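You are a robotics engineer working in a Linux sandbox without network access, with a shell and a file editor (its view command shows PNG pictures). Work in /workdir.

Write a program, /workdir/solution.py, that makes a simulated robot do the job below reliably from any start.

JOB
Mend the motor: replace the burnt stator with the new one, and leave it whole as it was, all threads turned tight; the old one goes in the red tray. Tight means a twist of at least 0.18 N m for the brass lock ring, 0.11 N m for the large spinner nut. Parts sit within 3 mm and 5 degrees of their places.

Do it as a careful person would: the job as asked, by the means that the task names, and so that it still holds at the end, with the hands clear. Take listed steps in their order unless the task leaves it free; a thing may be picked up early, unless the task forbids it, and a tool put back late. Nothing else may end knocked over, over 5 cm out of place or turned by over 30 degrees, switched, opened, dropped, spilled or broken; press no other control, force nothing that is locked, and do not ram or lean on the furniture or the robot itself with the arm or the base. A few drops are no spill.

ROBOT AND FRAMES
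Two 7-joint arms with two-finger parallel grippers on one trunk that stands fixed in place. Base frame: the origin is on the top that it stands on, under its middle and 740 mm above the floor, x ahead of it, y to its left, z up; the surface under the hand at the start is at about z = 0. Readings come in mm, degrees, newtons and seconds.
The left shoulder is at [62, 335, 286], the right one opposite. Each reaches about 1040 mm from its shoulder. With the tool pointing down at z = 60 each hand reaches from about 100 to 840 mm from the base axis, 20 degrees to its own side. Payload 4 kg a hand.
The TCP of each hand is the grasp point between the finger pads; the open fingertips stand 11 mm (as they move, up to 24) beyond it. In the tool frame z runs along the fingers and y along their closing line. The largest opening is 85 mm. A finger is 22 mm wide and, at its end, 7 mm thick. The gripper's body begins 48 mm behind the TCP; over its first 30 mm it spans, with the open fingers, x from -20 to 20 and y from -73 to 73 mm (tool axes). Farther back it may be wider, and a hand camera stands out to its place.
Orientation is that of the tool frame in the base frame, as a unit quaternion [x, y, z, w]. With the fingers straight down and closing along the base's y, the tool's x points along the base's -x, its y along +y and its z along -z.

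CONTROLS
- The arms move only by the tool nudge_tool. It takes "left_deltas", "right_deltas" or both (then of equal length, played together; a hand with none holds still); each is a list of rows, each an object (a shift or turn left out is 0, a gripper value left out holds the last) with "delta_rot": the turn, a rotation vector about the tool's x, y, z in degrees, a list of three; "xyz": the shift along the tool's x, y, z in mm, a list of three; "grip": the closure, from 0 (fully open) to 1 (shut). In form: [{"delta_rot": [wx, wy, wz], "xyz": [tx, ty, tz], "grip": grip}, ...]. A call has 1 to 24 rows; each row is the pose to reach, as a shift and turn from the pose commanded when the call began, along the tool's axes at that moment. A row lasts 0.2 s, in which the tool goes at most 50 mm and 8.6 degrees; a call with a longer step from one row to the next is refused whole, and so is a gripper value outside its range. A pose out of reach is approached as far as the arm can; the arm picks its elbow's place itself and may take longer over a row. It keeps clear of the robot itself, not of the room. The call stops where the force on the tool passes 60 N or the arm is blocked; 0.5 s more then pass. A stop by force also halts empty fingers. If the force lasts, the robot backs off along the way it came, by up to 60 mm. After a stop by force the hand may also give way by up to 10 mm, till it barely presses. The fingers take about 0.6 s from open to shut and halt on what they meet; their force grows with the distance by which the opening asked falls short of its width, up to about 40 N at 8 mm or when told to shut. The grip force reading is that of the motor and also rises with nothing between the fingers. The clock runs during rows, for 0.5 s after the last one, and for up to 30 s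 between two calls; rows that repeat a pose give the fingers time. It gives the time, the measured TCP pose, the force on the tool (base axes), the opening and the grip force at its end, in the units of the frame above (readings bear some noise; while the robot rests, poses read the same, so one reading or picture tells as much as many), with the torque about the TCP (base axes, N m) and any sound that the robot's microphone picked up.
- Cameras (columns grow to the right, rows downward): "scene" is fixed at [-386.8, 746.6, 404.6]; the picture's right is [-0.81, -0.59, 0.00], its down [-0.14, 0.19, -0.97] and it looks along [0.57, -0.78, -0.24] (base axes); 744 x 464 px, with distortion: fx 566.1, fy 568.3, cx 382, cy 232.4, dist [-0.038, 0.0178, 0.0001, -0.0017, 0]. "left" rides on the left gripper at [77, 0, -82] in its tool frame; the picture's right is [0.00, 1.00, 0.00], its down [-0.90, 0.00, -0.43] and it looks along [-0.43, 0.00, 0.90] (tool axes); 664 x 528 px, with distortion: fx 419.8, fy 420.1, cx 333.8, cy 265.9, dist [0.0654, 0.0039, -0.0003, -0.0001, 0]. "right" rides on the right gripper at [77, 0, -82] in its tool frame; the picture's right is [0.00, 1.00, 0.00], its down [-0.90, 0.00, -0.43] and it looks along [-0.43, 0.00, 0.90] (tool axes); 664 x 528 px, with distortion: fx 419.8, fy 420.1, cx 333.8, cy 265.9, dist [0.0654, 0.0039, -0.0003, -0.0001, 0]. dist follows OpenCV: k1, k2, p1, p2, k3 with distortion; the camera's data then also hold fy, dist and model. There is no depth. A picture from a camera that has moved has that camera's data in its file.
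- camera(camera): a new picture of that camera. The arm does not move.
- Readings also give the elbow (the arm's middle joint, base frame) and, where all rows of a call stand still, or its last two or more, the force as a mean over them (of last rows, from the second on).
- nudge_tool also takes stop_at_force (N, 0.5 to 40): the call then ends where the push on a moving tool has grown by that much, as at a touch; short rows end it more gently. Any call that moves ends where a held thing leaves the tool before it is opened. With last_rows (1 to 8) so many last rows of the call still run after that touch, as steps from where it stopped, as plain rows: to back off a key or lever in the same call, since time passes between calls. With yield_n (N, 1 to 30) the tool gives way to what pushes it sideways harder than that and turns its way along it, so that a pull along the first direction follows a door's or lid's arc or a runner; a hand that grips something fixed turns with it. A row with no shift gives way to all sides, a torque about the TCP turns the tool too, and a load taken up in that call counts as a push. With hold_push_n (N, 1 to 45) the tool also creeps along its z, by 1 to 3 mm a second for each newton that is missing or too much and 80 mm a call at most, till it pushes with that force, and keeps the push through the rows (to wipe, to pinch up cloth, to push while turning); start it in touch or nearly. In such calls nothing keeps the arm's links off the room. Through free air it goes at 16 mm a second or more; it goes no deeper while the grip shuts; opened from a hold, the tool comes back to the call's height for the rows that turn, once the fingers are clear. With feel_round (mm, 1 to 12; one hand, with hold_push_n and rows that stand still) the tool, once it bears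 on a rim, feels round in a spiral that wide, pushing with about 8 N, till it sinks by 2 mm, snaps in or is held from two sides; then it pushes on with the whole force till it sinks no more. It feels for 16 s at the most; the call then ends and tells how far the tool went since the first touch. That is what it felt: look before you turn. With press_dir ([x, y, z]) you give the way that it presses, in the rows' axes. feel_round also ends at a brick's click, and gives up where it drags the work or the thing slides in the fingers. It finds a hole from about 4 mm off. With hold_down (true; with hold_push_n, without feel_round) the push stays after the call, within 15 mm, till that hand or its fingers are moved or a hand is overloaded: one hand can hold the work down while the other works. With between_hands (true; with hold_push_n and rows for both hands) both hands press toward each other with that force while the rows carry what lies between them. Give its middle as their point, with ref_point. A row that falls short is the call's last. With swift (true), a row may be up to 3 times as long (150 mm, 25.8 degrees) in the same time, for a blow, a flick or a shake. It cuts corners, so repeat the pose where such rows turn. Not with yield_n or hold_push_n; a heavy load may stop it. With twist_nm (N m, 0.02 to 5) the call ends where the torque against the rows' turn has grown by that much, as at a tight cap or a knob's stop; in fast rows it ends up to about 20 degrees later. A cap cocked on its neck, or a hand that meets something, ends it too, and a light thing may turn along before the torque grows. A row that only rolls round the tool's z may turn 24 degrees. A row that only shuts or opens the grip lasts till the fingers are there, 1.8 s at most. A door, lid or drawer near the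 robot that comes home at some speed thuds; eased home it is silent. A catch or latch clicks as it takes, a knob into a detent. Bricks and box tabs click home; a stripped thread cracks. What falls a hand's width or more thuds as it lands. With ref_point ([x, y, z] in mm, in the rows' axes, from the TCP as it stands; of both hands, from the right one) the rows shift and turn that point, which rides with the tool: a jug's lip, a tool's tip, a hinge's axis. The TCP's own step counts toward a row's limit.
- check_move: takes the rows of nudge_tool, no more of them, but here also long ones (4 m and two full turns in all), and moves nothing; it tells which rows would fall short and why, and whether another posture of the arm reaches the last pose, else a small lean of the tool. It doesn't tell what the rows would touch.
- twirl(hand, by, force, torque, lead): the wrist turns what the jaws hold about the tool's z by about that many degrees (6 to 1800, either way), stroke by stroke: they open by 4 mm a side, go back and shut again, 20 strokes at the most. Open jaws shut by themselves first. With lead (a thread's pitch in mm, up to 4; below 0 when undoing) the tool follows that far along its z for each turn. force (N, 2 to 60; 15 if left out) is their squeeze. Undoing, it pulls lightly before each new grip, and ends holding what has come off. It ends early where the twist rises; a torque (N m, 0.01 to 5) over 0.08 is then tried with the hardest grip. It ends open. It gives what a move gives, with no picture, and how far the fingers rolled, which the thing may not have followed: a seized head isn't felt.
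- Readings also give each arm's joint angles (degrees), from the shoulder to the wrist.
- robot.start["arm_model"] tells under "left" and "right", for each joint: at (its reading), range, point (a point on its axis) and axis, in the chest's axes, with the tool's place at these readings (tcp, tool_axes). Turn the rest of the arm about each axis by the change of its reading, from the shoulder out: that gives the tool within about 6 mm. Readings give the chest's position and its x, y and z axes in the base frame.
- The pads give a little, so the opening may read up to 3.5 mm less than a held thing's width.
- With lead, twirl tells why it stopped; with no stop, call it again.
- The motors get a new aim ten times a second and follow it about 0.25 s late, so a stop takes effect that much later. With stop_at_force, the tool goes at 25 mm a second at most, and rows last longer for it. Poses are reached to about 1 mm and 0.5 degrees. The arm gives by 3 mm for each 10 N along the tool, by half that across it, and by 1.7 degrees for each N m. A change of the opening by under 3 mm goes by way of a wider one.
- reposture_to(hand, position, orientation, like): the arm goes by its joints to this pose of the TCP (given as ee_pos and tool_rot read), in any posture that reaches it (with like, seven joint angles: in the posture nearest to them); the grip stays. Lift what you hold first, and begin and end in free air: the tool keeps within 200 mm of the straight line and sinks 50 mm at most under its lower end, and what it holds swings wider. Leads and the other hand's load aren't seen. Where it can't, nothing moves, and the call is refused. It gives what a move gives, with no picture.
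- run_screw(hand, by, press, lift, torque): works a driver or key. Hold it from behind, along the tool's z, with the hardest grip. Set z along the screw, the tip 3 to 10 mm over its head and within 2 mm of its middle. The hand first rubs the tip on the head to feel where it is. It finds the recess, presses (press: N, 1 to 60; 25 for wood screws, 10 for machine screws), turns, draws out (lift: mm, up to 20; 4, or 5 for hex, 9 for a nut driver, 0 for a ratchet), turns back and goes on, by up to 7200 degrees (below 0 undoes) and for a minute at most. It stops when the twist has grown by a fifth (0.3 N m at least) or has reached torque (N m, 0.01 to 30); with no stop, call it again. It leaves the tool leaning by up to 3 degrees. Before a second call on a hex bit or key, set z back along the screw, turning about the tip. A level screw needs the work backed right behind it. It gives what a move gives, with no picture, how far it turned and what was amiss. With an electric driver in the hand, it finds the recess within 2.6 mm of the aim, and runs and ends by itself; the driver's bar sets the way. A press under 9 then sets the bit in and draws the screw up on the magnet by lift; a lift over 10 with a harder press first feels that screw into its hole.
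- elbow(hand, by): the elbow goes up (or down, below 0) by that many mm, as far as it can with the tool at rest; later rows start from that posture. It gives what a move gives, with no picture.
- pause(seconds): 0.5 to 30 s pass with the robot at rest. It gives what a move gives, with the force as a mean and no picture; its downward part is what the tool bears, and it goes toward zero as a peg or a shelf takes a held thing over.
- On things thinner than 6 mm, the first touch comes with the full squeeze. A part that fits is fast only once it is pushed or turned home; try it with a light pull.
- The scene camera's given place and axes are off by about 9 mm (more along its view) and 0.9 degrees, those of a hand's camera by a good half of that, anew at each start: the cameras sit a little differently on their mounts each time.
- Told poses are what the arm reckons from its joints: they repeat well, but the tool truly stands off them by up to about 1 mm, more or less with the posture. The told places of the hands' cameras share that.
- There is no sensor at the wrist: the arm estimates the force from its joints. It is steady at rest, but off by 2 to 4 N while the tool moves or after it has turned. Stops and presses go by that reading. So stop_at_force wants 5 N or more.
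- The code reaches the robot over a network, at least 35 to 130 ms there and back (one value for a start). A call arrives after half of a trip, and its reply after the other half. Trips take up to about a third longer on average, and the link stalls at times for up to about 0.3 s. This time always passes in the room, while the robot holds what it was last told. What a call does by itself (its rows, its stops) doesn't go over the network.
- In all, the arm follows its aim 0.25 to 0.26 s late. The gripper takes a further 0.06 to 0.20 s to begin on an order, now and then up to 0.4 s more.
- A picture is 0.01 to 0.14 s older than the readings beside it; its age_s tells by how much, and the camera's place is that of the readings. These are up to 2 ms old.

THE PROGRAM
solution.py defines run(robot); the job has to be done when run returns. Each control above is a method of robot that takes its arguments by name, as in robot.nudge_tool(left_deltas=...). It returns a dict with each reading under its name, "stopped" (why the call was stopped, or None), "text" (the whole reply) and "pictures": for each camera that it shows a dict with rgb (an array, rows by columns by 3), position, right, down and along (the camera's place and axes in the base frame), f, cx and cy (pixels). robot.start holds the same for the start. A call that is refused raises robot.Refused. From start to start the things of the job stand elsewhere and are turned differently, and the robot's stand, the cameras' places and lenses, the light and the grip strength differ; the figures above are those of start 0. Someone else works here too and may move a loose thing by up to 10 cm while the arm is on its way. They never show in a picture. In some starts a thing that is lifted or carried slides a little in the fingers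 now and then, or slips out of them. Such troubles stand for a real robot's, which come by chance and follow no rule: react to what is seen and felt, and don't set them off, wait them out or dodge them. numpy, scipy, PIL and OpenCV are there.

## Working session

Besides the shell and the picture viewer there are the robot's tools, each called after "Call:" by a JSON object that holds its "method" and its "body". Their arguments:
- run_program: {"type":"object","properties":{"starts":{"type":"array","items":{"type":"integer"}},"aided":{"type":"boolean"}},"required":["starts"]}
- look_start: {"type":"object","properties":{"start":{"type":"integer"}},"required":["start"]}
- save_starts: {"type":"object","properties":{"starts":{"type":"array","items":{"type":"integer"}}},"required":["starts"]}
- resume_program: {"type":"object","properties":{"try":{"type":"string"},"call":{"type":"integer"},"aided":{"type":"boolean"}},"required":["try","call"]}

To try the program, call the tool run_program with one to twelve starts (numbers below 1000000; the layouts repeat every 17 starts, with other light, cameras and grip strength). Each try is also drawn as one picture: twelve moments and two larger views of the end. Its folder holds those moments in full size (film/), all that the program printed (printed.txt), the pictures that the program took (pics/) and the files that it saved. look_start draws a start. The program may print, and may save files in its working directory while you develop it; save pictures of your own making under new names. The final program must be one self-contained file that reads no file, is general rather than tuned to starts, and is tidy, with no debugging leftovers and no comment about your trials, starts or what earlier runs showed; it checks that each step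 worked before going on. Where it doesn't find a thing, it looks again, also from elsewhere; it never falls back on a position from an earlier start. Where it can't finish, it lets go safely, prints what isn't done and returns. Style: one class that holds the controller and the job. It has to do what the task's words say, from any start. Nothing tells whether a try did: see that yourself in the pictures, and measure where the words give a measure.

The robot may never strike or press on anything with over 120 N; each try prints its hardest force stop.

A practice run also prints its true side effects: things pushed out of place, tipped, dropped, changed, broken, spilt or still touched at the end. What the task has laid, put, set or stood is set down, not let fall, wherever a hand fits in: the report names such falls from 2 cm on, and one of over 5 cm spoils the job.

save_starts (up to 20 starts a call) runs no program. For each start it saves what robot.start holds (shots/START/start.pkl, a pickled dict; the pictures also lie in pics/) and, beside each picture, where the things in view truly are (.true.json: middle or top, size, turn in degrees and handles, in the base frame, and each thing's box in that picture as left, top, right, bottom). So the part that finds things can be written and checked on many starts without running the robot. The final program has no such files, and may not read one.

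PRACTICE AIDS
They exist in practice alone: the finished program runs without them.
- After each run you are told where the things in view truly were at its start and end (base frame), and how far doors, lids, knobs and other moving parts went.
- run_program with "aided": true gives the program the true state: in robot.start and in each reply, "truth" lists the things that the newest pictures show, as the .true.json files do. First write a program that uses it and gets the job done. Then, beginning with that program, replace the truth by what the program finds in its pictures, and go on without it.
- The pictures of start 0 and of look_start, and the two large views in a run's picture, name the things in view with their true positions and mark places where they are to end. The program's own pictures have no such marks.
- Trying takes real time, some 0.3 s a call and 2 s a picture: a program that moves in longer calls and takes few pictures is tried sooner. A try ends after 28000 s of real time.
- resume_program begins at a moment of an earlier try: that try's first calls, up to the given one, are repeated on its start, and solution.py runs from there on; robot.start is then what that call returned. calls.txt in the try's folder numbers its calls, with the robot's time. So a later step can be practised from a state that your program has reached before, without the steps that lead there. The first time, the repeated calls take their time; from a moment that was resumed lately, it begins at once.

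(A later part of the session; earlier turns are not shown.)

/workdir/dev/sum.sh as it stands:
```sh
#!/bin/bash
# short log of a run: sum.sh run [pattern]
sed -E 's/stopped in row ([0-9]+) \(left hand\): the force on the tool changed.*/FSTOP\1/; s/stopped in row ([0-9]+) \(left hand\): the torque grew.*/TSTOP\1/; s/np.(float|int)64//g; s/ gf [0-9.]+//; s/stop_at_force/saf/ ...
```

```bash
cd /workdir; for s in 1 6 9 13 14 16; do echo == $s; dev/sum.sh 016_start$s | grep -E "heard|stopped|reach\b.*out|out of|< slid True|< twist|thread_on False" | sed -E 's/ F \[.*q \[[^]]*\]//' | cut -c1-230; done; echo; dev/sum.sh 016_start1 | tail -32 | cut -c1-170
```

```text
== 1
27 nudge l 18 {'saf': 25} t 65.3 [160.4, -100.8, 124.1] az -75.9 heard: pop
< twist_held 0.15
== 6
28 nudge l 18 {'saf': 25} t 65.4 [110.4, -49.7, 124.9] az -82.0 heard: pop
< twist_held 0.12
< twist_held 0.05
< twist_held 0.18
< twist_held 0.08000000000000002
< twist_held 0.13
< twist_held 0.3
291 nudge l 18 {'saf': 10} t 474.6 [110.0, -48.5, 82.1] az -81.6 heard: snap FSTOP18
== 9
27 nudge l 18 {'saf': 25} t 66.4 [109.3, 50.0, 124.2] az -106.0 heard: pop
< twist_held 0.06
< twist_held 0.08
< twist_held 0.14
< twist_held -0.01999999999999999
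< twist_held 0.12000000000000001
< twist_held 0.16
< twist_held -0.010000000000000009
< twist_held 0.38999999999999996
310 nudge l 1  t 528.3 [134.6, -76.1, 299.9] az -159.5 heard: thud
== 13
28 nudge l 18 {'saf': 25} t 70.1 [59.6, -99.4, 123.6] az -118.0 heard: pop
< twist_held 0.03
< twist_held 0.060000000000000005
< twist_held 0.11
< twist_held 0.07999999999999999
< twist_held 0.12
< twist_held 0.009999999999999995
== 14
27 nudge l 18 {'saf': 25} t 63.8 [160.7, -200.6, 125.0] az -76.0 heard: pop
< twist_held 0.14
< twist_held 0.11
< twist_held 0.15000000000000002
== 16
27 nudge l 18 {'saf': 25} t 72.2 [110.5, 50.1, 124.4] az -106.0 heard: pop
< twist_held 0.06
< twist_held 0.17
163 nudge l 17  t 305.1 [-26.4, -93.6, 112.8] az -97.1 left hand out of reach, approached as far as the arm can: row 16 (row 16: the arm would meet the robot's body; short by 19.0 mm and 6.0 degrees)
167 nudge l 7  t 309.6 [-42.4, -102.3, 76.8] az -103.4 left hand out of reach, approached as far as the arm can: row 3 (row 3: the arm would meet the robot's body; short by 4.0 mm and 0.0 degrees)
171 nudge l 7  t 313.9 [-42.3, -102.3, 81.3] az -103.4 left hand out of reach, approached as far as the arm can: row 3 (row 3: the arm would meet the robot's body; short by 9.0 mm and 0.0 degrees)
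175 nudge l 7  t 318.0 [-42.3, -102.2, 81.4] az -103.4 left hand out of reach, approached as far as the arm can: row 3 (row 3: the arm would meet the robot's body; short by 9.0 mm and 0.0 degrees)
179 nudge l 6  t 322.0 [-42.3, -102.7, 79.7] az -103.2 left hand out of reach, approached as far as the arm can: row 3 (row 3: the arm would meet the robot's body; short by 15.0 mm and 0.0 degrees)
183 nudge l 6  t 326.1 [-42.8, -102.7, 76.2] az -103.4 left hand out of reach, approached as far as the arm can: row 3 (row 3: the arm would meet the robot's body; short by 11.0 mm and 0.0 degrees)
187 nudge l 6  t 330.3 [-43.3, -101.7, 77.4] az -103.4 left hand out of reach, approached as far as the arm can: row 3 (row 3: the arm would meet the robot's body; short by 13.0 mm and 0.0 degrees)
191 nudge l 7  t 334.8 [-42.8, -102.5, 74.1] az -103.4 left hand out of reach, approached as far as the arm can: row 4 (row 4: the arm would meet the robot's body; short by 14.0 mm and 0.0 degrees)
195 nudge l 6  t 339.0 [-42.4, -103.0, 77.9] az -103.4 left hand out of reach, approached as far as the arm can: row 3 (row 3: the arm would meet the robot's body; short by 13.0 mm and 0.0 degrees)

   SPOT burnt stator pic 15 exp [383.6 252.5   4. ] reach 14 d [ 0.5 -0.7] true ([384.0, 252.0, 13.0], 4.0, 'tilt', 0, 'yaw', -120.0)
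< put_in_tray True
> transfer new stator f
> pick_loose new stator
> best_pose    
< best_pose [  -0.9 -219.6   24.4 -196.3    0. ]
118 nudge l 23  t 235.8 [-2.3, -218.6, 109.2] az 163.3 F [3.9, 1.4, -0.6] Tz 0.12 gap 54.1 q [69, 57, -57, 78, 48, 70, 67]
119 camera pic 16
   SPOT new stator pic 16 exp [  -0.9 -219.6    0. ] reach 14 d [-0.6  0. ] true ([-1.0, -220.0, 9.0], 0.0, 'tilt', 0, 'yaw', 156.0)
120 nudge l 6  t 237.8 [-1.8, -218.9, 45.8] az 163.8 F [3.5, 1.1, 0.6] Tz -0.02 gap 54.1 q [70, 62, -54, 81, 52, 64, 64]
121 nudge l 10 {'saf': 12} t 240.4 [-1.4, -218.8, 24.1] az 163.8 F [-0.2, 0.6, -1.5] Tz 0.19 gap 54.1 q [70, 63, -52, 82, 54, 62, 63]
122 nudge l 1  t 242.5 [-1.7, -219.1, 24.2] az 163.8 F [-0.6, 0.2, -1.5] Tz 0.07 gap 39.7 q [70, 63, -52, 82, 54, 62, 63]
123 camera pic 17
   SPOT new stator pic 17 exp [  -1.5 -219.6    0. ] reach 8 d [-0.   0.5] true ([-1.0, -219.0, 9.0], 0.0, 'tilt', 0, 'yaw', 156.0)
124 nudge l 4  t 244.1 [-1.8, -219.3, 46.6] az 163.9 F [-0.4, 0.8, -1.1] Tz -0.01 gap 39.7 q [70, 62, -54, 81, 52, 64, 64]
< pick_loose True
> put_on_post
> best_pose    
< best_pose [ 159.8 -100.6   63.2  -76.9    0. ]
> withdraw
> put_aside
> best_pose   
< best_pose [ 181.5  105.8   24.2 -106.3    0. ]
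125 nudge l 14  t 248.6 [121.4, -60.7, 97.3] az -163.3 F [-1.4, -0.3, -1.2] Tz 0.22 gap 39.7 q [45, 41, -54, 112, 44, 50, 41]
126 nudge l 13  t 251.8 [181.5, 106.2, 47.2] az -106.5 F [-3.8, -3.5, 0.4] Tz 0.13 gap 39.7 q [40, 30, -29, 140, 48, 19, -5]
127 nudge l 11 {'saf': 7} t 254.7 [180.8, 106.1, 24.2] az -106.6 F [-0.4, 1.7, 2.4] Tz -0.1 gap 39.7 q [48, 33, -18, 142, 56, 12, -12]
128 nudge l 1  t 256.1 [180.7, 106.2, 24.2] az -106.6 F [0.3, 1.1, -1.5] Tz -0.04 gap 53.6 q [48, 33, -18, 142, 55, 12, -12]
129 nudge l 7  t 258.1 [181.1, 106.1, 107.9] az -106.5 F [0.7, 1.9, -1.2] Tz -0.06 gap 53.6 q [23, 21, -48, 136, 30, 33, 12]
130 camera pic 18
   SPOT new stator pic 18 exp [182. 106.   0.] reach 14 d [-1.1  0.6] true ([181.0, 107.0, 9.0], 0.0, 'tilt', 0, 'yaw', -114.0)
< put_aside True
131 nudge l 7  t 260.3 [181.4, 105.7, 249.7] az -106.6 F [0.5, 0.9, -3.2] Tz 0.01 gap 53.6 q [-6, -4, -62, 120, -5, 62, 53]
```

```bash
cd /workdir && dev/sum.sh 016_start9 | grep -E "SPOT|^> (transfer|search|tigh|put)" | cut -c1-150 | head -56; echo; dev/sum.sh 016_start13 | sed -n '/tighten_nut/,$p' | cut -c1-150 | head -24; echo;  dev/sum.sh 016_start16 | tail -16 | cut -c1-170
```

```text
   SPOT new stator pic 3 exp [126.9 -22.9   0. ] reach 281 d None true ([-6.0, -244.0, 9.0], 0.0, 'tilt', 0, 'yaw', -9.0)
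   SPOT new stator pic 2 exp [ 160.9 -154.9    0. ] reach 398 d [-166.5  -88.6] true ([-6.0, -244.0, 9.0], 0.0, 'tilt', 0, 'yaw', -9.0)
   SPOT new stator pic 2 exp [  -5.6 -243.5    0. ] reach 10 d [ 0.1 -0. ] true ([-6.0, -244.0, 9.0], 0.0, 'tilt', 0, 'yaw', -9.0)
> transfer rotor f
   SPOT rotor pic 7 exp [109.7  50.1  37. ] reach 8 d [-0.   0.5] true ([110.0, 50.0, 71.0], 37.0, 'tilt', 0, 'yaw', -90.0)
> put_aside
   SPOT rotor pic 8 exp [134. -70.   0.] reach 14 d [ 0.1 -0.3] true ([135.0, -70.0, 34.0], 0.0, 'tilt', 0, 'yaw', 0.0)
> tighten_nut
   SPOT rotor pic 9 exp [134.1 -70.3  -0. ] reach 14 d [0.1 0. ] true ([135.0, -70.0, 34.0], 0.0, 'tilt', 0, 'yaw', 0.0)
> transfer lock ring f
   SPOT lock ring pic 10 exp [109.7  50.1  66. ] reach 8 d [0.7 0. ] true ([110.0, 50.0, 70.0], 66.0, 'tilt', 0, 'yaw', -88.0)
> put_aside
   SPOT lock ring pic 11 exp [ 118. -166.    0.] reach 14 d [ 0.6 -0.3] true ([118.0, -166.0, 5.0], 0.0, 'tilt', 0, 'yaw', -88.0)
> transfer collar f
   SPOT collar pic 12 exp [109.7  50.1  57. ] reach 8 d [3.1 2.2] true ([110.0, 50.0, 60.0], 57.0, 'tilt', 0, 'yaw', -90.0)
> put_aside
   SPOT collar pic 13 exp [ -42. -118.    0.] reach 14 d [ 0. -1.] true ([-42.0, -119.0, 3.0], 0.0, 'tilt', 0, 'yaw', 179.0)
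> transfer burnt stator f
   SPOT burnt stator pic 14 exp [109.7  50.1  39. ] reach 8 d [-0.2 -0.6] true ([110.0, 50.0, 48.0], 39.0, 'tilt', 0, 'yaw', -90.0)
> put_in_tray
   SPOT burnt stator pic 15 exp [387.9 359.2   4. ] reach 14 d [-0.3 -0.3] true ([388.0, 359.0, 13.0], 4.0, 'tilt', 0, 'yaw', -120.0)
> transfer new stator f
   SPOT new stator pic 16 exp [  -5.5 -243.5    0. ] reach 14 d [-0.6  0.4] true ([-6.0, -244.0, 9.0], 0.0, 'tilt', 0, 'yaw', -9.0)
   SPOT new stator pic 17 exp [  -6.1 -243.2    0. ] reach 8 d [0.2 0.2] true ([-6.0, -244.0, 9.0], 0.0, 'tilt', 0, 'yaw', -9.0)
> put_on_post
   SPOT new stator pic 18 exp [109.7  49.3  81.2] reach 10 d [-0.4  0.1] true ([110.0, 50.0, 90.0], 81.0, 'tilt', 1, 'yaw', 73.0)
   SPOT new stator pic 19 exp [109.7  50.1  39. ] reach 3 d [0.2 0. ] true ([110.0, 50.0, 48.0], 39.0, 'tilt', 0, 'yaw', 73.0)
> transfer collar f
   SPOT collar pic 20 exp [ -42. -119.    0.] reach 14 d [-0.3  0. ] true ([-42.0, -119.0, 3.0], 0.0, 'tilt', 0, 'yaw', 179.0)
   SPOT collar pic 21 exp [ -42.3 -119.     0. ] reach 8 d [-0.4  1.7] true ([-42.0, -119.0, 5.0], 1.0, 'tilt', 3, 'yaw', -179.0)
> put_on_post
   SPOT collar pic 22 exp [109.6  52.6  81.4] reach 10 d [ 0.1 -0. ] true ([110.0, 51.0, 86.0], 82.0, 'tilt', 3, 'yaw', 174.0)
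   SPOT collar pic 23 exp [109.7  50.1  57. ] reach 3 d [-0.7 -0.4] true ([110.0, 50.0, 60.0], 57.0, 'tilt', 0, 'yaw', 174.0)
> transfer lock ring f
   SPOT lock ring pic 24 exp [ 118.6 -166.3   -0. ] reach 14 d [-0.6 -0.4] true ([118.0, -166.0, 5.0], 0.0, 'tilt', 0, 'yaw', -88.0)
   SPOT lock ring pic 25 exp [ 118.  -166.7    0. ] reach 8 d [-1.2  0.3] true ([118.0, -166.0, 5.0], 0.0, 'tilt', 0, 'yaw', -88.0)
> put_on_post
   SPOT lock ring pic 26 exp [108.8  51.1  81. ] reach 10 d [-0.1 -0. ] true ([109.0, 51.0, 85.0], 81.0, 'tilt', 0, 'yaw', -115.0)
   SPOT lock ring pic 27 exp [109.7  50.1  66. ] reach 3 d [-0.3 -0.1] true ([110.0, 50.0, 70.0], 66.0, 'tilt', 0, 'yaw', -116.0)
> tighten_ring
> transfer rotor f
   SPOT rotor pic 28 exp [134.2 -70.3  -0. ] reach 14 d [-0.5 -5.3] true ([135.0, -75.0, 34.0], 0.0, 'tilt', 0, 'yaw', -23.0)
   SPOT rotor pic 29 exp [133.7 -75.6  -0. ] reach 14 d [0.4 0.1] true ([135.0, -75.0, 34.0], 0.0, 'tilt', 0, 'yaw', -23.0)
   SPOT rotor pic 30 exp [134.1 -75.5  -0. ] reach 8 d [-0.3 -0.1] true ([135.0, -76.0, 34.0], 0.0, 'tilt', 0, 'yaw', -23.0)
> search rotor 
   SPOT rotor pic 31 exp [ 149.7 -150.1    0. ] reach 267 d None true ([134.0, -74.0, 188.0], 153.0, 'tilt', 2, 'yaw', -57.0)
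   SPOT rotor pic 32 exp [210.4 -61.5   0. ] reach 266 d None true ([133.0, -77.0, 187.0], 152.0, 'tilt', 2, 'yaw', 33.0)
   SPOT rotor pic 33 exp [  62.4 -103.     0. ] reach 326 d [180.   94.1] true ([136.0, -75.0, 267.0], 233.0, 'tilt', 2, 'yaw', -137.0)
   SPOT rotor pic 33 exp [242.4  -8.9   0. ] reach 10 d [-1.1  0.8] true ([136.0, -75.0, 267.0], 233.0, 'tilt', 2, 'yaw', -137.0)
   SPOT rotor pic 34 exp [241.3  -8.1   0. ] reach 14 d None true ([151.0, -144.0, 25.0], -15.0, 'tilt', 113, 'yaw', 168.0)
> search rotor 
   SPOT rotor pic 35 exp [277.3 -76.1   0. ] reach 266 d None true ([151.0, -144.0, 25.0], -15.0, 'tilt', 113, 'yaw', 168.0)
   SPOT rotor pic 36 exp [309.   29.1   0. ] reach 267 d None true ([151.0, -144.0, 25.0], -15.0, 'tilt', 113, 'yaw', 168.0)
   SPOT rotor pic 37 exp [180.9 -55.8   0. ] reach 327 d None true ([151.0, -144.0, 25.0], -15.0, 'tilt', 113, 'yaw', 168.0)
   SPOT rotor pic 38 exp [ 160.7 -153.9    0. ] reach 399 d [-8.6 14.7] true ([151.0, -144.0, 25.0], -15.0, 'tilt', 113, 'yaw', 168.0)
   SPOT rotor pic 38 exp [ 152.2 -139.2    0. ] reach 10 d [-0.2 -0.8] true ([151.0, -144.0, 25.0], -15.0, 'tilt', 113, 'yaw', 168.0)

> tighten_nut
> best_pose    
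< best_pose [ -58.  -134.    45.   -28.1    0. ]
34 nudge l 2  t 82.4 [-58.0, -133.5, 129.5] az -28.1 F [-0.1, -0.6, -1.0] Tz -0.06 gap 63.1 q [99, 34, -8, 95, 6, 51, -81]
35 camera pic 9
   SPOT rotor pic 9 exp [ -58. -134.   -0.] reach 14 d [ 0.2 -0. ] true ([-57.0, -135.0, 34.0], 0.0, 'tilt', 0, 'yaw', -13.0)
> propeller_yaw 
< propeller_yaw -1.1305056542713388
> best_pose    
< best_pose [ -57.8 -134.    45.    -1.1    0. ]
36 nudge l 5  t 84.6 [-57.8, -133.9, 130.0] az -1.0 F [-0.1, -0.5, -0.5] Tz -0.06 gap 63.1 q [103, 34, -1, 95, 1, 51, -104]
37 camera pic 10
   SPOT rotor pic 10 exp [ -57.8 -134.    -0. ] reach 14 d [-0.5 -0. ] true ([-57.0, -135.0, 34.0], 0.0, 'tilt', 0, 'yaw', -13.0)
> propeller_yaw 
< propeller_yaw 0.8694943457286612
> best_pose    
< best_pose [ -58.4 -134.    85.   -81.6    0. ]
38 nudge l 1  t 86.1 [-57.7, -133.9, 129.9] az -1.0 F [-0.4, -1.2, -0.5] Tz -0.05 gap 36.1 q [103, 34, -1, 95, 1, 51, -104]
39 nudge l 13  t 89.6 [-58.8, -134.2, 125.4] az -81.7 F [-3.3, 1.7, -0.8] Tz 0.11 gap 36.1 q [90, 36, -22, 95, 17, 52, -37]
40 nudge l 2  t 90.6 [-58.4, -134.3, 110.7] az -81.6 F [-3.0, 0.0, 1.2] Tz 0.04 gap 36.1 q [90, 38, -22, 96, 18, 50, -38]
41 nudge l 12 {'saf': 12} t 93.6 [-58.4, -134.0, 85.1] az -81.6 F [0.7, 0.2, -2.0] Tz 0.12 gap 36.1 q [91, 40, -21, 97, 19, 46, -39]
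42 nudge l 1  t 94.6 [-58.0, -133.9, 85.1] az -81.6 F [1.7, 0.3, -2.0] Tz 0.08 gap 20.5 q [91, 40, -21, 97, 19, 46, -39]
43 nudge l 5  t 96.2 [-57.9, -133.9, 85.0] az -81.6 F [3.3, 4.3, 10.2] Tz 0.05 gap 20.5 q [91, 40, -21, 97, 19, 46, -39]
> twist_held spinner nut 

190 camera pic 26
   SPOT collar pic 26 exp [ -42.8 -102.1    0. ] reach 14 d [ 0.1 -0.3] true ([-42.0, -102.0, 3.0], 0.0, 'tilt', 0, 'yaw', -87.0)
191 nudge l 7  t 334.8 [-42.8, -102.5, 74.1] az -103.4 F [0.4, -1.1, 0.3] Tz -0.33 gap 39.7 q [-77, -36, -175, 105, -5, 39, 8] left hand out of reach, approached as far a
192 nudge l 6  t 336.6 [-42.7, -102.5, 110.1] az -103.4 F [-0.4, -1.3, 0.1] Tz -0.24 gap 39.7 q [-73, -32, -170, 103, -8, 45, 11]
< pick_loose False
> pick_loose collar
> best_pose    
< best_pose [ -42.8 -102.4   24.8 -103.4    0. ]
193 nudge l 2  t 337.7 [-42.6, -102.4, 109.8] az -103.4 F [-0.5, -1.2, 0.1] Tz -0.21 gap 39.7 q [-73, -32, -170, 103, -8, 45, 11]
194 camera pic 27
   SPOT collar pic 27 exp [ -42.8 -102.4    0. ] reach 14 d [ 0.  -0.1] true ([-42.0, -102.0, 3.0], 0.0, 'tilt', 0, 'yaw', -87.0)
195 nudge l 6  t 339.0 [-42.4, -103.0, 77.9] az -103.4 F [0.0, -1.1, -0.3] Tz -0.38 gap 39.7 q [-76, -35, -175, 105, -5, 40, 8] left hand out of reach, approached as far 
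196 nudge l 5  t 340.6 [-43.4, -101.4, 110.1] az -103.4 F [0.1, -0.1, -0.7] Tz -0.25 gap 39.7 q [-72, -32, -169, 103, -8, 45, 10]
< pick_loose False
> withdraw
197 nudge l 7  t 342.5 [-43.1, -102.1, 250.3] az -103.3 F [-1.4, -0.7, -2.0] Tz -0.26 gap 39.7 q [-56, -24, -146, 90, -14, 70, 16]
```

```bash
cd /workdir; ls; ls dev; cat dev/main.py
```

```text
dev
pics
runs
shots
solution.py
start0
cal.pkl
e1.py
e2.py
ed.py
geo.py
kin.py
lib.py
main.py
off.py
sheet.py
sum.sh
t1.py
t2.py
t3.py
t4.py
t5.py
wrap.py
"""Mend the motor: swap the burnt stator for the new one and build the motor up again.

The left hand does the work. The rotor (bell, propeller, washer and spinner nut) comes off
as one piece; then follow the lock ring, the spacer collar and the stator.

Lengths are mm and angles degrees, in the base frame. A pose is (x, y, z, heading, tilt): the
TCP, the direction in which the hand camera stands out, and the lean of the fingers toward it.
"""
from itertools import product
from types import SimpleNamespace as Record

import cv2
import numpy as np
from scipy import ndimage
from scipy.optimize import least_squares
from scipy.spatial.transform import Rotation

UP = np.array([0.0, 0.0, 1.0])
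RAISE = np.array([0.0, 0.0, 1.0, 0.0, 0.0])
ROLL = np.array([0.0, 0.0, 0.0, 1.0, 0.0])

FULL_GAP = 85.0
CAMERA_MOUNT = np.array([77.0, 0.0, -82.0])
WRIST_BEHIND_TCP = 309.0

SCREWS = np.array([[42.0, 57.0, 10.5], [42.0, -57.0, 10.5], [-42.0, -57.0, 10.5], [-42.0, 57.0, 10.5]])
PLATE_TOP = 10.0
POST_TOP = 73.0
THREAD_PITCH = 1.0
THREAD_TURNS = 3
RING_TIGHT = 0.18
NUT_TIGHT = 0.11
NUT_FLATS = 7.5
BLADE_LENGTH = 100.0
BLADE_LEVEL = 49.0
TRAY_HALF = (65.0, 50.0)
TRAY_FLOOR = 4.0
TRAY_RIM = 28.0
LEAFLET_HALF_WIDTH = 210.0
LEAFLET_DEPTH = 193.0
LEAFLET_TOP = np.array([153.0, 0.0, 265.0])

MAP_CORNER = np.array([-250.0, -550.0])
MAP_CELL = 2.0
MAP_SHAPE = (525, 625)
MARGINS = np.array([2, 4, 6, 10, 14, 20, 28, 36])
LOOK_HEIGHT = 85.0
CARRY_HEIGHT = 22.0
SURVEY = [(350, 380, 380, -80, 15), (290, 110, 380, -90, 15), (160, -100, 380, -90, 15)]
SECOND_SURVEY = [(300, -200, 380, 0, 15), (140, -100, 380, 60, 15), (300, 60, 380, 0, 15), (380, 330, 380, 60, 15)]


class MotorMender:
    """The controller and the job."""

    def __init__(self, robot):
        self.robot = robot
        self.reply = robot.start
        chest = np.array(robot.start['chest position'])
        self.shoulders = {hand: chest + model['point'][0] * (1 - UP)
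                          for hand, model in robot.start['arm_model'].items() if hand in ('left', 'right')}
        self.hand = 'left'
        self.at = None
        self.gap = FULL_GAP
        self.held = None
        self.mount_error = np.zeros(6)
        self.white = np.ones(3)
        self.random = np.random.default_rng(0)
        self.cells = np.dstack([*(np.indices(MAP_SHAPE) * MAP_CELL + MAP_CORNER[:, None, None]), np.zeros(MAP_SHAPE)])
        self.bare = np.zeros(MAP_SHAPE, bool)
        self.motor = self.leaflet = self.tray = None
        self.rotor = self.part('rotor', 24.5, 82, seat=37, grip=24, face=40, edges=(24.5,), tint='red', band=(20, 24))
        self.ring = self.part('lock ring', 13, 9, seat=63, grip=1, face=9, edges=(7.2, 13), tint='brass', band=(8, 12))
        self.collar = self.part('collar', 12.5, 6, seat=57, grip=1, face=6, edges=(7.5, 12.5), tint='pale', band=(8, 12))
        self.burnt = self.part('burnt stator', 20, 18, seat=39, grip=2, face=18, edges=(7, 10.5, 19), tint='dark', band=(11, 18))
        self.fresh = self.part('new stator', 20, 18, seat=39, grip=2, face=18, edges=(7, 10.5, 17.7), tint='copper', band=(11, 17))
        self.parts = [self.rotor, self.ring, self.collar, self.burnt, self.fresh]

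    @staticmethod
    def part(name, radius, height, **looks):
        """A round part. Heights count from its foot: grip for the fingertips, face for the face
        that is seen, with its round edges and its coloured band. seat is the foot's level on the post."""
        return Record(name=name, radius=radius, height=height, foot=None, mounted=False, yaw=0.0, **looks)

    # ---------------------------------------------------------------- geometry

    @staticmethod
    def frame(pose):
        """The tool's orientation at one pose or at many."""
        pose = np.asarray(pose, float)
        return Rotation.from_euler('ZY', pose[..., 3:5] + [-180, 180], degrees=True)

    @staticmethod
    def turned(points, yaw):
        """Points turned about the vertical."""
        x, y, z = np.moveaxis(np.asarray(points, float), -1, 0)
        c, s = np.cos(np.radians(yaw)), np.sin(np.radians(yaw))
        return np.stack(np.broadcast_arrays(c * x - s * y, s * x + c * y, z), -1)

    @staticmethod
    def wrapped(angle, period=360):
        return (angle + period / 2) % period - period / 2

    @staticmethod
    def span(vectors):
        """Horizontal length."""
        return np.hypot(vectors[..., 0], vectors[..., 1])

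    @staticmethod
    def fingertip(gap):
        """How far the fingertips stand beyond the TCP at this opening."""
        return np.sqrt(57.15 ** 2 - (gap / 2 - 5.6) ** 2) - 32.9

    def bearing(self, point):
        """The direction of a point from the working arm's shoulder."""
        away = np.asarray(point)[..., :3] - self.shoulders[self.hand]
        return np.degrees(np.arctan2(away[..., 1], away[..., 0]))

    def local(self, thing, points):
        return self.turned(points - thing.centre, -thing.yaw)

    def over(self, thing, points, half):
        """Whether points lie over a rectangle round a thing's centre."""
        return (np.abs(self.local(thing, points)[..., :2]) < half).all(-1)

    def grounded(self, point):
        """The place under a point where a loose part would rest."""
        level = 0.0
        if self.over(self.motor, point, (50, 65)):
            level = PLATE_TOP
        elif self.tray and self.over(self.tray, point, TRAY_HALF):
            level = TRAY_FLOOR
        return np.array([point[0], point[1], level])

    # ---------------------------------------------------------------- arm control

    def reading(self, name):
        return np.array(self.reply[f'{self.hand}_{name}'], float)

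    def measured(self):
        """The pose that the arm reports, with its heading counted from the arm's own direction."""
        position = self.reading('ee_pos')
        axes = Rotation.from_quat(self.reading('tool_rot')).as_matrix()
        heading = np.degrees(np.arctan2(axes[0, 1], -axes[1, 1]))
        near = self.bearing(position) if self.at is None else self.at[3]
        return np.r_[position, near + self.wrapped(heading - near), np.degrees(np.arctan2(axes[2, 0], -axes[2, 2]))]

    def sync(self):
        """Take the measured pose as the one that the next rows count from."""
        self.at = self.measured()
        self.axes = Rotation.from_quat(self.reading('tool_rot'))

    def nudge(self, poses, **options):
        """Play one row for each pose; tell whether all were reached."""
        back = self.axes.inv()
        rows = [{'xyz': back.apply(pose[:3] - self.at[:3]).tolist(),
                 'delta_rot': (back * self.frame(pose)).as_rotvec(degrees=True).tolist(),
                 'grip': float(1 - self.gap / FULL_GAP)} for pose in poses]
        self.reply = self.robot.nudge_tool(**{f'{self.hand}_deltas': rows}, **options)
        if self.reply['stopped'] and 'stop_at_force' in options:
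            self.at = np.r_[poses[-1][:2], self.reading('ee_pos')[2], poses[-1][3:]]
            return False
        if self.reply['stopped'] or 'out of reach' in self.reply['text']:
            self.at = poses[len(poses) // 2]
            self.sync()
            return False
        self.at, self.axes = np.array(poses[-1]), self.frame(poses[-1])
        return True

    def move(self, path, step=25.0, swing=7.0, **options):
        """Go to a pose, or through several, in rows of at most step mm and swing degrees."""
        path = np.vstack([self.at, path])
        legs = np.diff(path, axis=0)
        rows = np.maximum(np.linalg.norm(legs[:, :3], axis=1) / step, np.linalg.norm(legs[:, 3:], axis=1) / swing)
        rows = np.r_[0, np.cumsum(rows + 1e-6)]
        marks = np.r_[np.linspace(0, rows[-1], int(rows[-1]) + 2)[1:], rows[-1]]
        poses = np.stack([np.interp(marks, rows, column) for column in path.T], 1)
        return all(self.nudge(chunk, **options) for chunk in np.array_split(poses, (len(poses) + 23) // 24))

    def trim(self):
        """In free air, draw the pose that the rows count from a little toward the measured one."""
        error = (self.axes.inv() * Rotation.from_quat(self.reading('tool_rot'))).as_rotvec()
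        self.axes = self.axes * Rotation.from_rotvec(0.3 * error)
        self.at = self.at + 0.3 * (self.measured() - self.at)

    def set_gap(self, gap):
        if gap != self.gap:
            self.gap = gap
            self.nudge([self.at])

    def feel(self, level, force):
        """Go straight up or down toward a level until something really resists; tell whether it was reached."""
        goal = self.at + RAISE * (level - self.at[2])
        while True:
            before = self.at[2]
            if self.move(goal, step=2.5, stop_at_force=force):
                return True
            if abs(self.at[2] - level) > abs(before - level) - 1:
                return False

    def reposture(self, hand, pose):
        """Draw a hand up and back, then bring its arm to a pose with the elbow upright."""
        self.hand, self.at, self.gap = hand, None, FULL_GAP
        self.sync()
        self.move(self.at + RAISE * max(0, pose[2] - self.at[2]))
        self.move(np.r_[min(self.at[0], 380), self.at[1:]])
        turn = self.bearing(pose)
        self.reply = self.robot.reposture_to(
            hand=hand, position=[float(value) for value in pose[:3]], orientation=self.frame(pose).as_quat().tolist(),
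            like=[float(-turn), 5.0, 0.0, 85.0, 0.0, 90.0, float(turn - pose[3])])
        self.at = None
        self.sync()
        if np.linalg.norm(self.at[:3] - pose[:3]) > 20:
            raise RuntimeError(f'the {hand} arm did not reach its starting posture')

    # ---------------------------------------------------------------- keeping clear

    def relief(self, skip=()):
        """Height maps of everything that the hand must not touch, widened by each of MARGINS."""
        cells, tall = self.cells, 2000.0
        x, y = cells[..., 0], cells[..., 1]
        shapes = [(self.span(cells) < 51, 76.0),
                  ((np.abs(y) < 20) & (x < 15), 110 + (15 - x) * 4)]
        if 'bracket' not in skip:
            shapes.append(((np.abs(y) < 25) & (x < 80), 113.0))
        for shoulder, back in product(self.shoulders.values(), (0, 16)):
            shapes.append((self.span(cells - shoulder + [back, 0, 0]) < 49, tall))
        if self.leaflet:
            deep, wide, _ = np.moveaxis(self.local(self.leaflet, cells), -1, 0)
            shapes.append(((np.abs(wide) < LEAFLET_HALF_WIDTH + 3) & (deep > -2) & (deep < LEAFLET_DEPTH),
                           np.minimum(deep / LEAFLET_TOP[0], 1) * LEAFLET_TOP[2] + 8))
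        if self.tray:
            walls = self.over(self.tray, cells, TRAY_HALF) & ~self.over(self.tray, cells, np.subtract(TRAY_HALF, 6))
            shapes.append((walls, TRAY_RIM + 2))
        if self.motor:
            shapes.append((self.over(self.motor, cells, (50, 65)), PLATE_TOP))
            if 'post' not in skip:
                away = self.span(cells - self.motor.centre)
                shapes += [(away < 25, 22.0), (away < 8, POST_TOP)]
        for part in self.parts:
            if part.foot is None or part is self.held or part.name in skip or (part.mounted and 'post' in skip):
                continue
            shapes.append((self.span(cells - part.foot) < part.radius, part.foot[2] + part.height))
            if part is self.rotor:
                blades = self.over(Record(centre=part.foot, yaw=part.yaw), cells, (BLADE_LENGTH + 2, 12))
                shapes.append((blades, part.foot[2] + BLADE_LEVEL + 6))
        height = np.zeros(MAP_SHAPE, np.float32)
        for inside, top in shapes:
            np.maximum(height, top, out=height, where=inside, casting='unsafe')
        maps = []
        for more in np.diff(MARGINS, prepend=0):
            size = 2 * int(more / MAP_CELL) + 1
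            height = cv2.dilate(height, cv2.getStructuringElement(cv2.MORPH_ELLIPSE, (size, size)))
            maps.append(height)
        return np.stack(maps)

    def hand_points(self, gap):
        """Points on the underside of the gripper and its camera, in the tool frame."""
        tip, half = self.fingertip(gap), gap / 2
        finger = [(11, half, tip), (11, half + 8, tip), (12, half + 15, tip - 18), (13, half + 23, tip - 32),
                  (20, half + 8, tip - 38), (14, half + 31, tip - 44), (16, max(half + 31, 64), -58)]
        points = [(x * wide, side * y, z) for (wide, y, z), x, side in product(finger, (-1, 0, 1), (-1, 1))]
        points += [(x, y, -62) for x, y in product(range(-30, 31, 15), range(-42, 43, 14))]
        points += [(x, y, -68) for x, y in product(range(48, 105, 14), range(-24, 25, 12))]
        points += [(x, y, -145) for x, y in product((30, 55, 80), (-47, 47))]
        return np.vstack([points, *(self.turned([radius, 0, z], np.arange(0, 360, 20))
                                    for radius, z in ((40, -84), (47, -135)))])

    def load_points(self):
        """Points on the underside of the held part, in the tool frame."""
        part = self.held
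        points = [np.zeros((1, 3)), self.turned([part.radius, 0, 0], np.arange(0, 360, 30)),
                  self.turned([part.radius / 2, 0, 0], np.arange(0, 360, 60))]
        if part is self.rotor:
            blades = list(product(np.linspace(-BLADE_LENGTH, BLADE_LENGTH, 21), (-8, 8), [BLADE_LEVEL - 5]))
            points.append(self.turned(blades, part.yaw))
        return self.frame(self.grasp).inv().apply(np.vstack(points) + part.foot + UP - self.grasp[:3])

    def body(self, gap=None):
        """The hand as it is, or opened to a gap, with what it holds."""
        if self.held is None:
            return self.hand_points(gap or self.gap)
        return np.vstack([self.hand_points(gap or 2 * self.held.radius), self.load_points()])

    def lowest(self, poses, body, maps, levels):
        """For each pose, the lowest TCP height at which the body clears the map of the given level."""
        points = body.astype(np.float32) @ self.frame(poses).as_matrix().astype(np.float32).transpose(0, 2, 1)
        i, j = (np.clip((points[..., k] + (poses[:, k, None] - MAP_CORNER[k])) / MAP_CELL + 0.5,
                        0, MAP_SHAPE[k] - 1).astype(int) for k in (0, 1))
        return (maps[np.reshape(levels, (-1, 1)), i, j] - points[..., 2]).max(1)

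    def reachable(self, poses):
        """Whether the elbow and the wrist's roll stay within their ranges at these poses."""
        wrist = poses[:, :3] - self.frame(poses).apply(UP) * WRIST_BEHIND_TCP
        arm = wrist - self.shoulders[self.hand]
        stretch = np.linalg.norm(arm, axis=1)
        return (stretch > 258) & (stretch < 710) & (self.span(arm) > 170) & (np.abs(poses[:, 3] - self.bearing(wrist)) < 155)

    def slack(self, poses, body, skip=()):
        """The widest of MARGINS that the body keeps at each pose; 0 where it touches or can't get there."""
< truncated lines 325-726 >
..., 10))
                cost = 0.08 * np.abs(self.wrapped(poses[:, 3] - part.yaw - self.rotor_grip))
            pose = self.best_pose(poses, self.hand_points(self.opening(part)), f'grip the {part.name}', [part.name], cost=cost)
            self.set_gap(self.opening(part))
            view = self.look_from(pose + RAISE * LOOK_HEIGHT)
            planned, yaw = part.foot, part.yaw
            part.foot = self.spot(view, part, planned, 14)
            if part.foot is None:
                self.search(part, planned)
                continue
            if part is self.rotor:
                part.yaw = self.propeller_yaw(view) or yaw
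            if self.span(part.foot - planned) < 3 and abs(part.yaw - yaw) < 10:
                return pose + np.r_[part.foot - planned, part.yaw - yaw, 0]
        raise RuntimeError(f'the {part.name} was not found from close by')

    def pick_loose(self, part):
        """Pick a part up from where it lies; tell whether it is held."""
        pose = self.find_close(part)
        held = self.reach_down(part, pose) and self.close_on(part)
        self.move(pose + RAISE * (CARRY_HEIGHT if held else LOOK_HEIGHT), step=8)
        return self.holding()

    def set_down(self, feet, enough, cost):
        """Stand the held part on the best of these places; tell whether it is seen standing there."""
        part = self.held
        headings = self.at[3] + np.arange(-90, 91, 30)
        pose = self.best_pose(self.carry_poses(feet, headings), self.body(self.opening(part)),
                              f'set the {part.name} down', enough=enough, cost=np.repeat(cost, len(headings)))
        foot = self.grounded(pose[:3] - self.turned(self.grasp[:3] - part.foot, pose[3] - self.grasp[3]))
        if not self.travel(pose + RAISE * CARRY_HEIGHT):
            return False
        self.feel(pose[2] - 1.5, 7)
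        if not self.holding():
            return False
        self.let_go(foot)
        part.foot = self.spot(self.look(), part, foot, 14)
        return part.foot is not None

    def put_aside(self):
        """Stand the held part on a free piece of the bench near the motor."""
        room = ndimage.distance_transform_edt(self.bare & (self.relief()[0] == 0))[::8, ::8] * MAP_CELL
        feet = self.cells[::8, ::8]
        away = self.span(feet - self.motor.centre)
        free = (room > self.held.radius + 15) & (away < 380)
        return self.set_down(feet[free], 28, 0.08 * away[free] - 0.15 * np.minimum(room[free], 60))

    def put_in_tray(self):
        """Stand the held part in the red tray, wherever that is now."""
        feet = self.tray.centre + self.turned(self.patch(UP * TRAY_FLOOR, 24, 6).reshape(-1, 3), self.tray.yaw)
        return self.set_down(feet, 14, 0.1 * self.span(feet - self.tray.centre))

    # ---------------------------------------------------------------- work at the post

    def spin_plan(self, grips):
        """How to hold the rotor (heading less blade direction, one of grips) and how far to spin it on
        the post from its first direction, so that the blades are free to rise."""
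        spins = np.arange(-90, 91, 3)
        middle = len(spins) // 2
        seated = Record(**{**vars(self.rotor), 'foot': self.motor.centre + UP * self.rotor.seat})
        blades = np.array(list(product(np.linspace(-BLADE_LENGTH, BLADE_LENGTH, 41), (-8, 8), [BLADE_LEVEL - 5])))
        plans = []
        for grip in grips:
            heading = self.bearing(seated.foot) + self.wrapped(self.first_yaw + grip - self.bearing(seated.foot))
            poses = self.grasp_poses(seated, heading + spins)
            load = self.frame(poses[middle]).inv().apply(self.turned(blades, self.first_yaw) + seated.foot - poses[middle, :3])
            spinning = np.minimum(self.slack(poses, self.hand_points(self.opening(self.rotor)), ['post']),
                                  2 * self.slack(poses, load, ['post', 'bracket']))
            rising = self.slack(poses, load, ['post'])
            for k, spin in enumerate(spins):
                room = min(rising[k], spinning[min(k, middle):max(k, middle) + 1].min(), 10)
                if room:
                    cost = 0.1 * abs(spin) + 0.05 * abs(self.wrapped(grip, 180)) + 0.01 * abs(heading - self.bearing(seated.foot))
                    plans.append((cost - room, grip, heading, spin))
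        if not plans:
            raise RuntimeError('there is no room for the propeller over the motor')
        return min(plans)[1:]

    def stroke_range(self):
        """The two ends of the widest turn that the hand can make round the lock ring."""
        seated = Record(**{**vars(self.ring), 'foot': self.motor.centre + UP * self.ring.seat})
        poses = self.grasp_poses(seated, self.headings(seated.foot, 5))
        slack = self.slack(poses, self.hand_points(self.opening(self.ring)), ['post'])
        strokes = [(min(slack[a:b + 1].min(), 10) + 0.4 * (b - a) - 0.02 * abs(a + b - len(poses)), a, b)
                   for a in range(len(poses)) for b in range(a + 4, min(a + 25, len(poses))) if slack[a:b + 1].all()]
        if not strokes:
            raise RuntimeError('there is no room to turn the lock ring')
        _, a, b = max(strokes)
        return poses[a], poses[b]

    def reach_to_post(self, part, pose):
        """Put the open fingers round a part on the post."""
        self.set_gap(self.opening(part))
        self.travel(pose + RAISE * (LOOK_HEIGHT if part is self.rotor else 45))
        if not self.reach_down(part, pose):
            raise RuntimeError(f'the fingers could not get round the {part.name}')

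    def draw_off(self, force):
        """Lift the held part clear of the post; tell whether it came."""
        return self.feel(self.grasp[2] + POST_TOP + 6 - self.held.foot[2], force)

    def unscrew_ring(self):
        low, high = self.stroke_range()
        stroke = high[3] - low[3]
        self.reach_to_post(self.ring, low + RAISE * (self.ring.foot[2] - self.ring.seat))
        free = self.ring.seat + THREAD_TURNS * THREAD_PITCH
        for _ in range(int(720 * THREAD_TURNS / stroke)):
            self.set_gap(0)
            if not self.grips(self.ring):
                break
            level = self.ring.foot[2] + THREAD_PITCH * stroke / 360
            self.ring.foot[2] = min(level, free)
            risen = RAISE * (self.ring.foot[2] - self.ring.seat)
            self.move(high + risen, swing=15)
            if level > free + 0.1 and self.close_on(self.ring):
                if self.draw_off(10) or not self.holding():
                    return
                self.held = None
            self.set_gap(self.opening(self.ring))
            self.move(low + risen, swing=20)
            self.trim()
        raise RuntimeError('the lock ring did not come off')

    def pick_mounted(self, part):
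        """Take the topmost part off the post; tell whether it is held."""
        if part is self.ring:
            self.unscrew_ring()
            return self.holding()
        spin = 0
        if part is self.rotor:
            self.rotor_grip, heading, spin = self.spin_plan([0, 15, -15, 30, -30, 180, 165, -165, 150, -150])
            pose = self.grasp_poses(part, [heading])[0]
        else:
            pose = self.best_pose(self.grasp_poses(part, self.headings(part.foot, 5)),
                                  self.hand_points(self.opening(part)), f'grip the {part.name}', ['post'])
        self.reach_to_post(part, pose)
        if not self.close_on(part):
            raise RuntimeError(f'the {part.name} is not on the post')
        if spin:
            self.move(self.at + ROLL * spin, swing=4)
        if not self.draw_off(25) and self.holding():
            self.feel(pose[2], 8)
            self.let_go(part.foot)
            raise RuntimeError(f'the {part.name} is stuck on the post')
        return self.holding()

    def pick(self, part):
        return self.pick_mounted(part) if part.mounted else self.pick_loose(part)

    def thread_on(self, pose):
        """Lower the held part over the post to a pose, trying round the aim where it bears on the post's top."""
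        above = pose + RAISE * (POST_TOP + 4 - self.held.seat)
        for shift in [np.zeros(3), *self.turned([1.5, 0, 0], pose[3] + np.array([0, 180, 90, 270]))]:
            aim = above + np.r_[shift, 0, 0]
            self.move(aim)
            self.feel(pose[2] - 2, 10)
            if not self.holding():
                return False
            if self.reading('ee_pos')[2] < pose[2] + 3:
                if self.held is self.rotor:
                    self.move(self.at + RAISE * (pose[2] - 5 - self.at[2]), step=1)
                return True
            self.move(aim, step=5)
        return False

    def twist_held(self, part, turn):
        """Tighten a gripped part by a few degrees and open; the wrist's torque then drops by the twist that it held."""
        self.move(self.at - turn * ROLL, swing=2)
        loaded = self.reading('torque')[2]
        self.set_gap(self.opening(part))
        return loaded - self.reading('torque')[2]

    def tighten_ring(self):
        """Screw the ring, which rests on the start of its thread, down until it holds the twist asked for."""
        low, high = self.stroke_range()
        thread, rolled, twists = 360 * THREAD_TURNS, 0.0, []

        def risen(angle):
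            return RAISE * THREAD_PITCH * max(thread - angle, 0) / 360

        self.reach_to_post(self.ring, high + risen(0))
        while rolled < 2 * thread and len(twists) < 12 and max(twists, default=0) < 1.4 * RING_TIGHT:
            self.set_gap(0)
            if not self.grips(self.ring):
                break
            heading = self.at[3]
            ahead = rolled + heading - low[3]
            ran_free = self.move([self.at - RAISE, low + risen(ahead) - RAISE], twist_nm=0.25,
                                 swing=15 if ahead < thread - 60 else 6)
            if self.at[3] > low[3] + 5 and not ran_free and rolled + heading - self.at[3] > thread - 150:
                twists.append(self.twist_held(self.ring, 8))
            rolled += max(heading - self.at[3], 10)
            self.set_gap(self.opening(self.ring))
            back = high if self.at[3] < low[3] + 20 else np.r_[high[:3], self.at[3], 0]
            self.move(back + risen(rolled), swing=20)
            self.trim()
        self.move(self.at + RAISE * LOOK_HEIGHT, step=15)
        if max(twists, default=0) < RING_TIGHT:
            raise RuntimeError('the lock ring did not get tight')
        print(f'The lock ring held {max(twists):.2f} N m.')

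    def tighten_nut(self):
        """Tighten the spinner nut while the rotor is pressed on the bench, whose friction holds the bell."""
        self.find_close(self.rotor)
        nut = self.part('spinner nut', 11, 23, grip=2, face=23)
        nut.foot = self.rotor.foot + UP * (self.rotor.height - nut.height)
        poses = self.grasp_poses(nut, self.rotor.yaw + NUT_FLATS + np.arange(-720, 721, 45))
        pose = self.best_pose(poses, self.hand_points(self.opening(nut)), 'grip the spinner nut', ['rotor'], enough=28)
        self.set_gap(self.opening(nut))
        self.travel(pose + 40 * RAISE)
        if self.reach_down(nut, pose):
            for turn in (6, 10, 15, 20, 20, 20):
                self.set_gap(0)
                self.move(pose - 6 * RAISE, step=2)
                twist = self.twist_held(nut, turn)
                if twist > 1.3 * NUT_TIGHT:
                    self.move(self.at + 40 * RAISE, step=15)
                    print(f'The spinner nut held {twist:.2f} N m.')
                    return
                self.move(pose)
        raise RuntimeError('the spinner nut did not get tight')

    def put_on_post(self):
        """Seat the held part on the post; tell whether it is seen to sit there."""
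        part, spin = self.held, 0
        seat = self.motor.centre + UP * (part.seat + (THREAD_TURNS * THREAD_PITCH if part is self.ring else 0))
        headings = self.headings(seat, 5)
        if part is self.rotor:
            _, heading, spin = self.spin_plan([self.grasp[3] - part.yaw])
            headings = [heading + spin]
        pose = self.best_pose(self.carry_poses([seat], headings), self.body(self.opening(part)), f'fit the {part.name}', ['post'])
        if not self.travel(pose + RAISE * (POST_TOP + 8 - seat[2])):
            return False
        if self.slid() or not self.thread_on(pose):
            if self.holding():
                self.put_aside()
            return False
        if spin:
            self.move(self.carry_poses([seat], np.linspace(pose[3], pose[3] - spin, 10)), swing=4)
        self.let_go(seat)
        if self.spot(self.look(), part, seat, 3) is None:
            raise RuntimeError(f'the {part.name} is not seen on its seat')
        self.note_mounted(part)
        return True

    # ---------------------------------------------------------------- the job

    def transfer(self, part, put):
        """Pick a part up and put it somewhere, beginning again if it slips on the way."""
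        for _ in range(8):
            if self.pick(part) and put():
                return
        raise RuntimeError(f'the {part.name} could not be brought to its place')

    def withdraw(self):
        """Set down whatever is held, and take the hand up and away from the work."""
        if self.holding():
            try:
                self.put_aside()
            except RuntimeError:
                self.feel(self.fingertip(0), 7)
        self.set_gap(max(self.gap, min(float(self.reading('finger_gap')) + 12, FULL_GAP)) if self.gap == 0 else self.gap)
        self.move(self.at + RAISE * max(0, 250 - self.at[2]))

    def run(self):
        steps = [('find the things', self.survey),
                 ('take the rotor off', self.transfer, self.rotor, self.put_aside),
                 ('tighten the spinner nut', self.tighten_nut),
                 ('take the lock ring off', self.transfer, self.ring, self.put_aside),
                 ('take the collar off', self.transfer, self.collar, self.put_aside),
                 ('put the burnt stator in the tray', self.transfer, self.burnt, self.put_in_tray),
                 ('fit the new stator', self.transfer, self.fresh, self.put_on_post),
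                 ('fit the collar', self.transfer, self.collar, self.put_on_post),
                 ('fit the lock ring', self.transfer, self.ring, self.put_on_post),
                 ('tighten the lock ring', self.tighten_ring),
                 ('fit the rotor', self.transfer, self.rotor, self.put_on_post)]
        try:
            while steps:
                _, action, *arguments = steps[0]
                action(*arguments)
                steps.pop(0)
            print('The motor is mended.')
        except (RuntimeError, self.robot.Refused) as trouble:
            print(f'Stopped: {trouble}. Not done: {", ".join(step[0] for step in steps)}.')
        self.withdraw()


def run(robot):
    MotorMender(robot).run()
```

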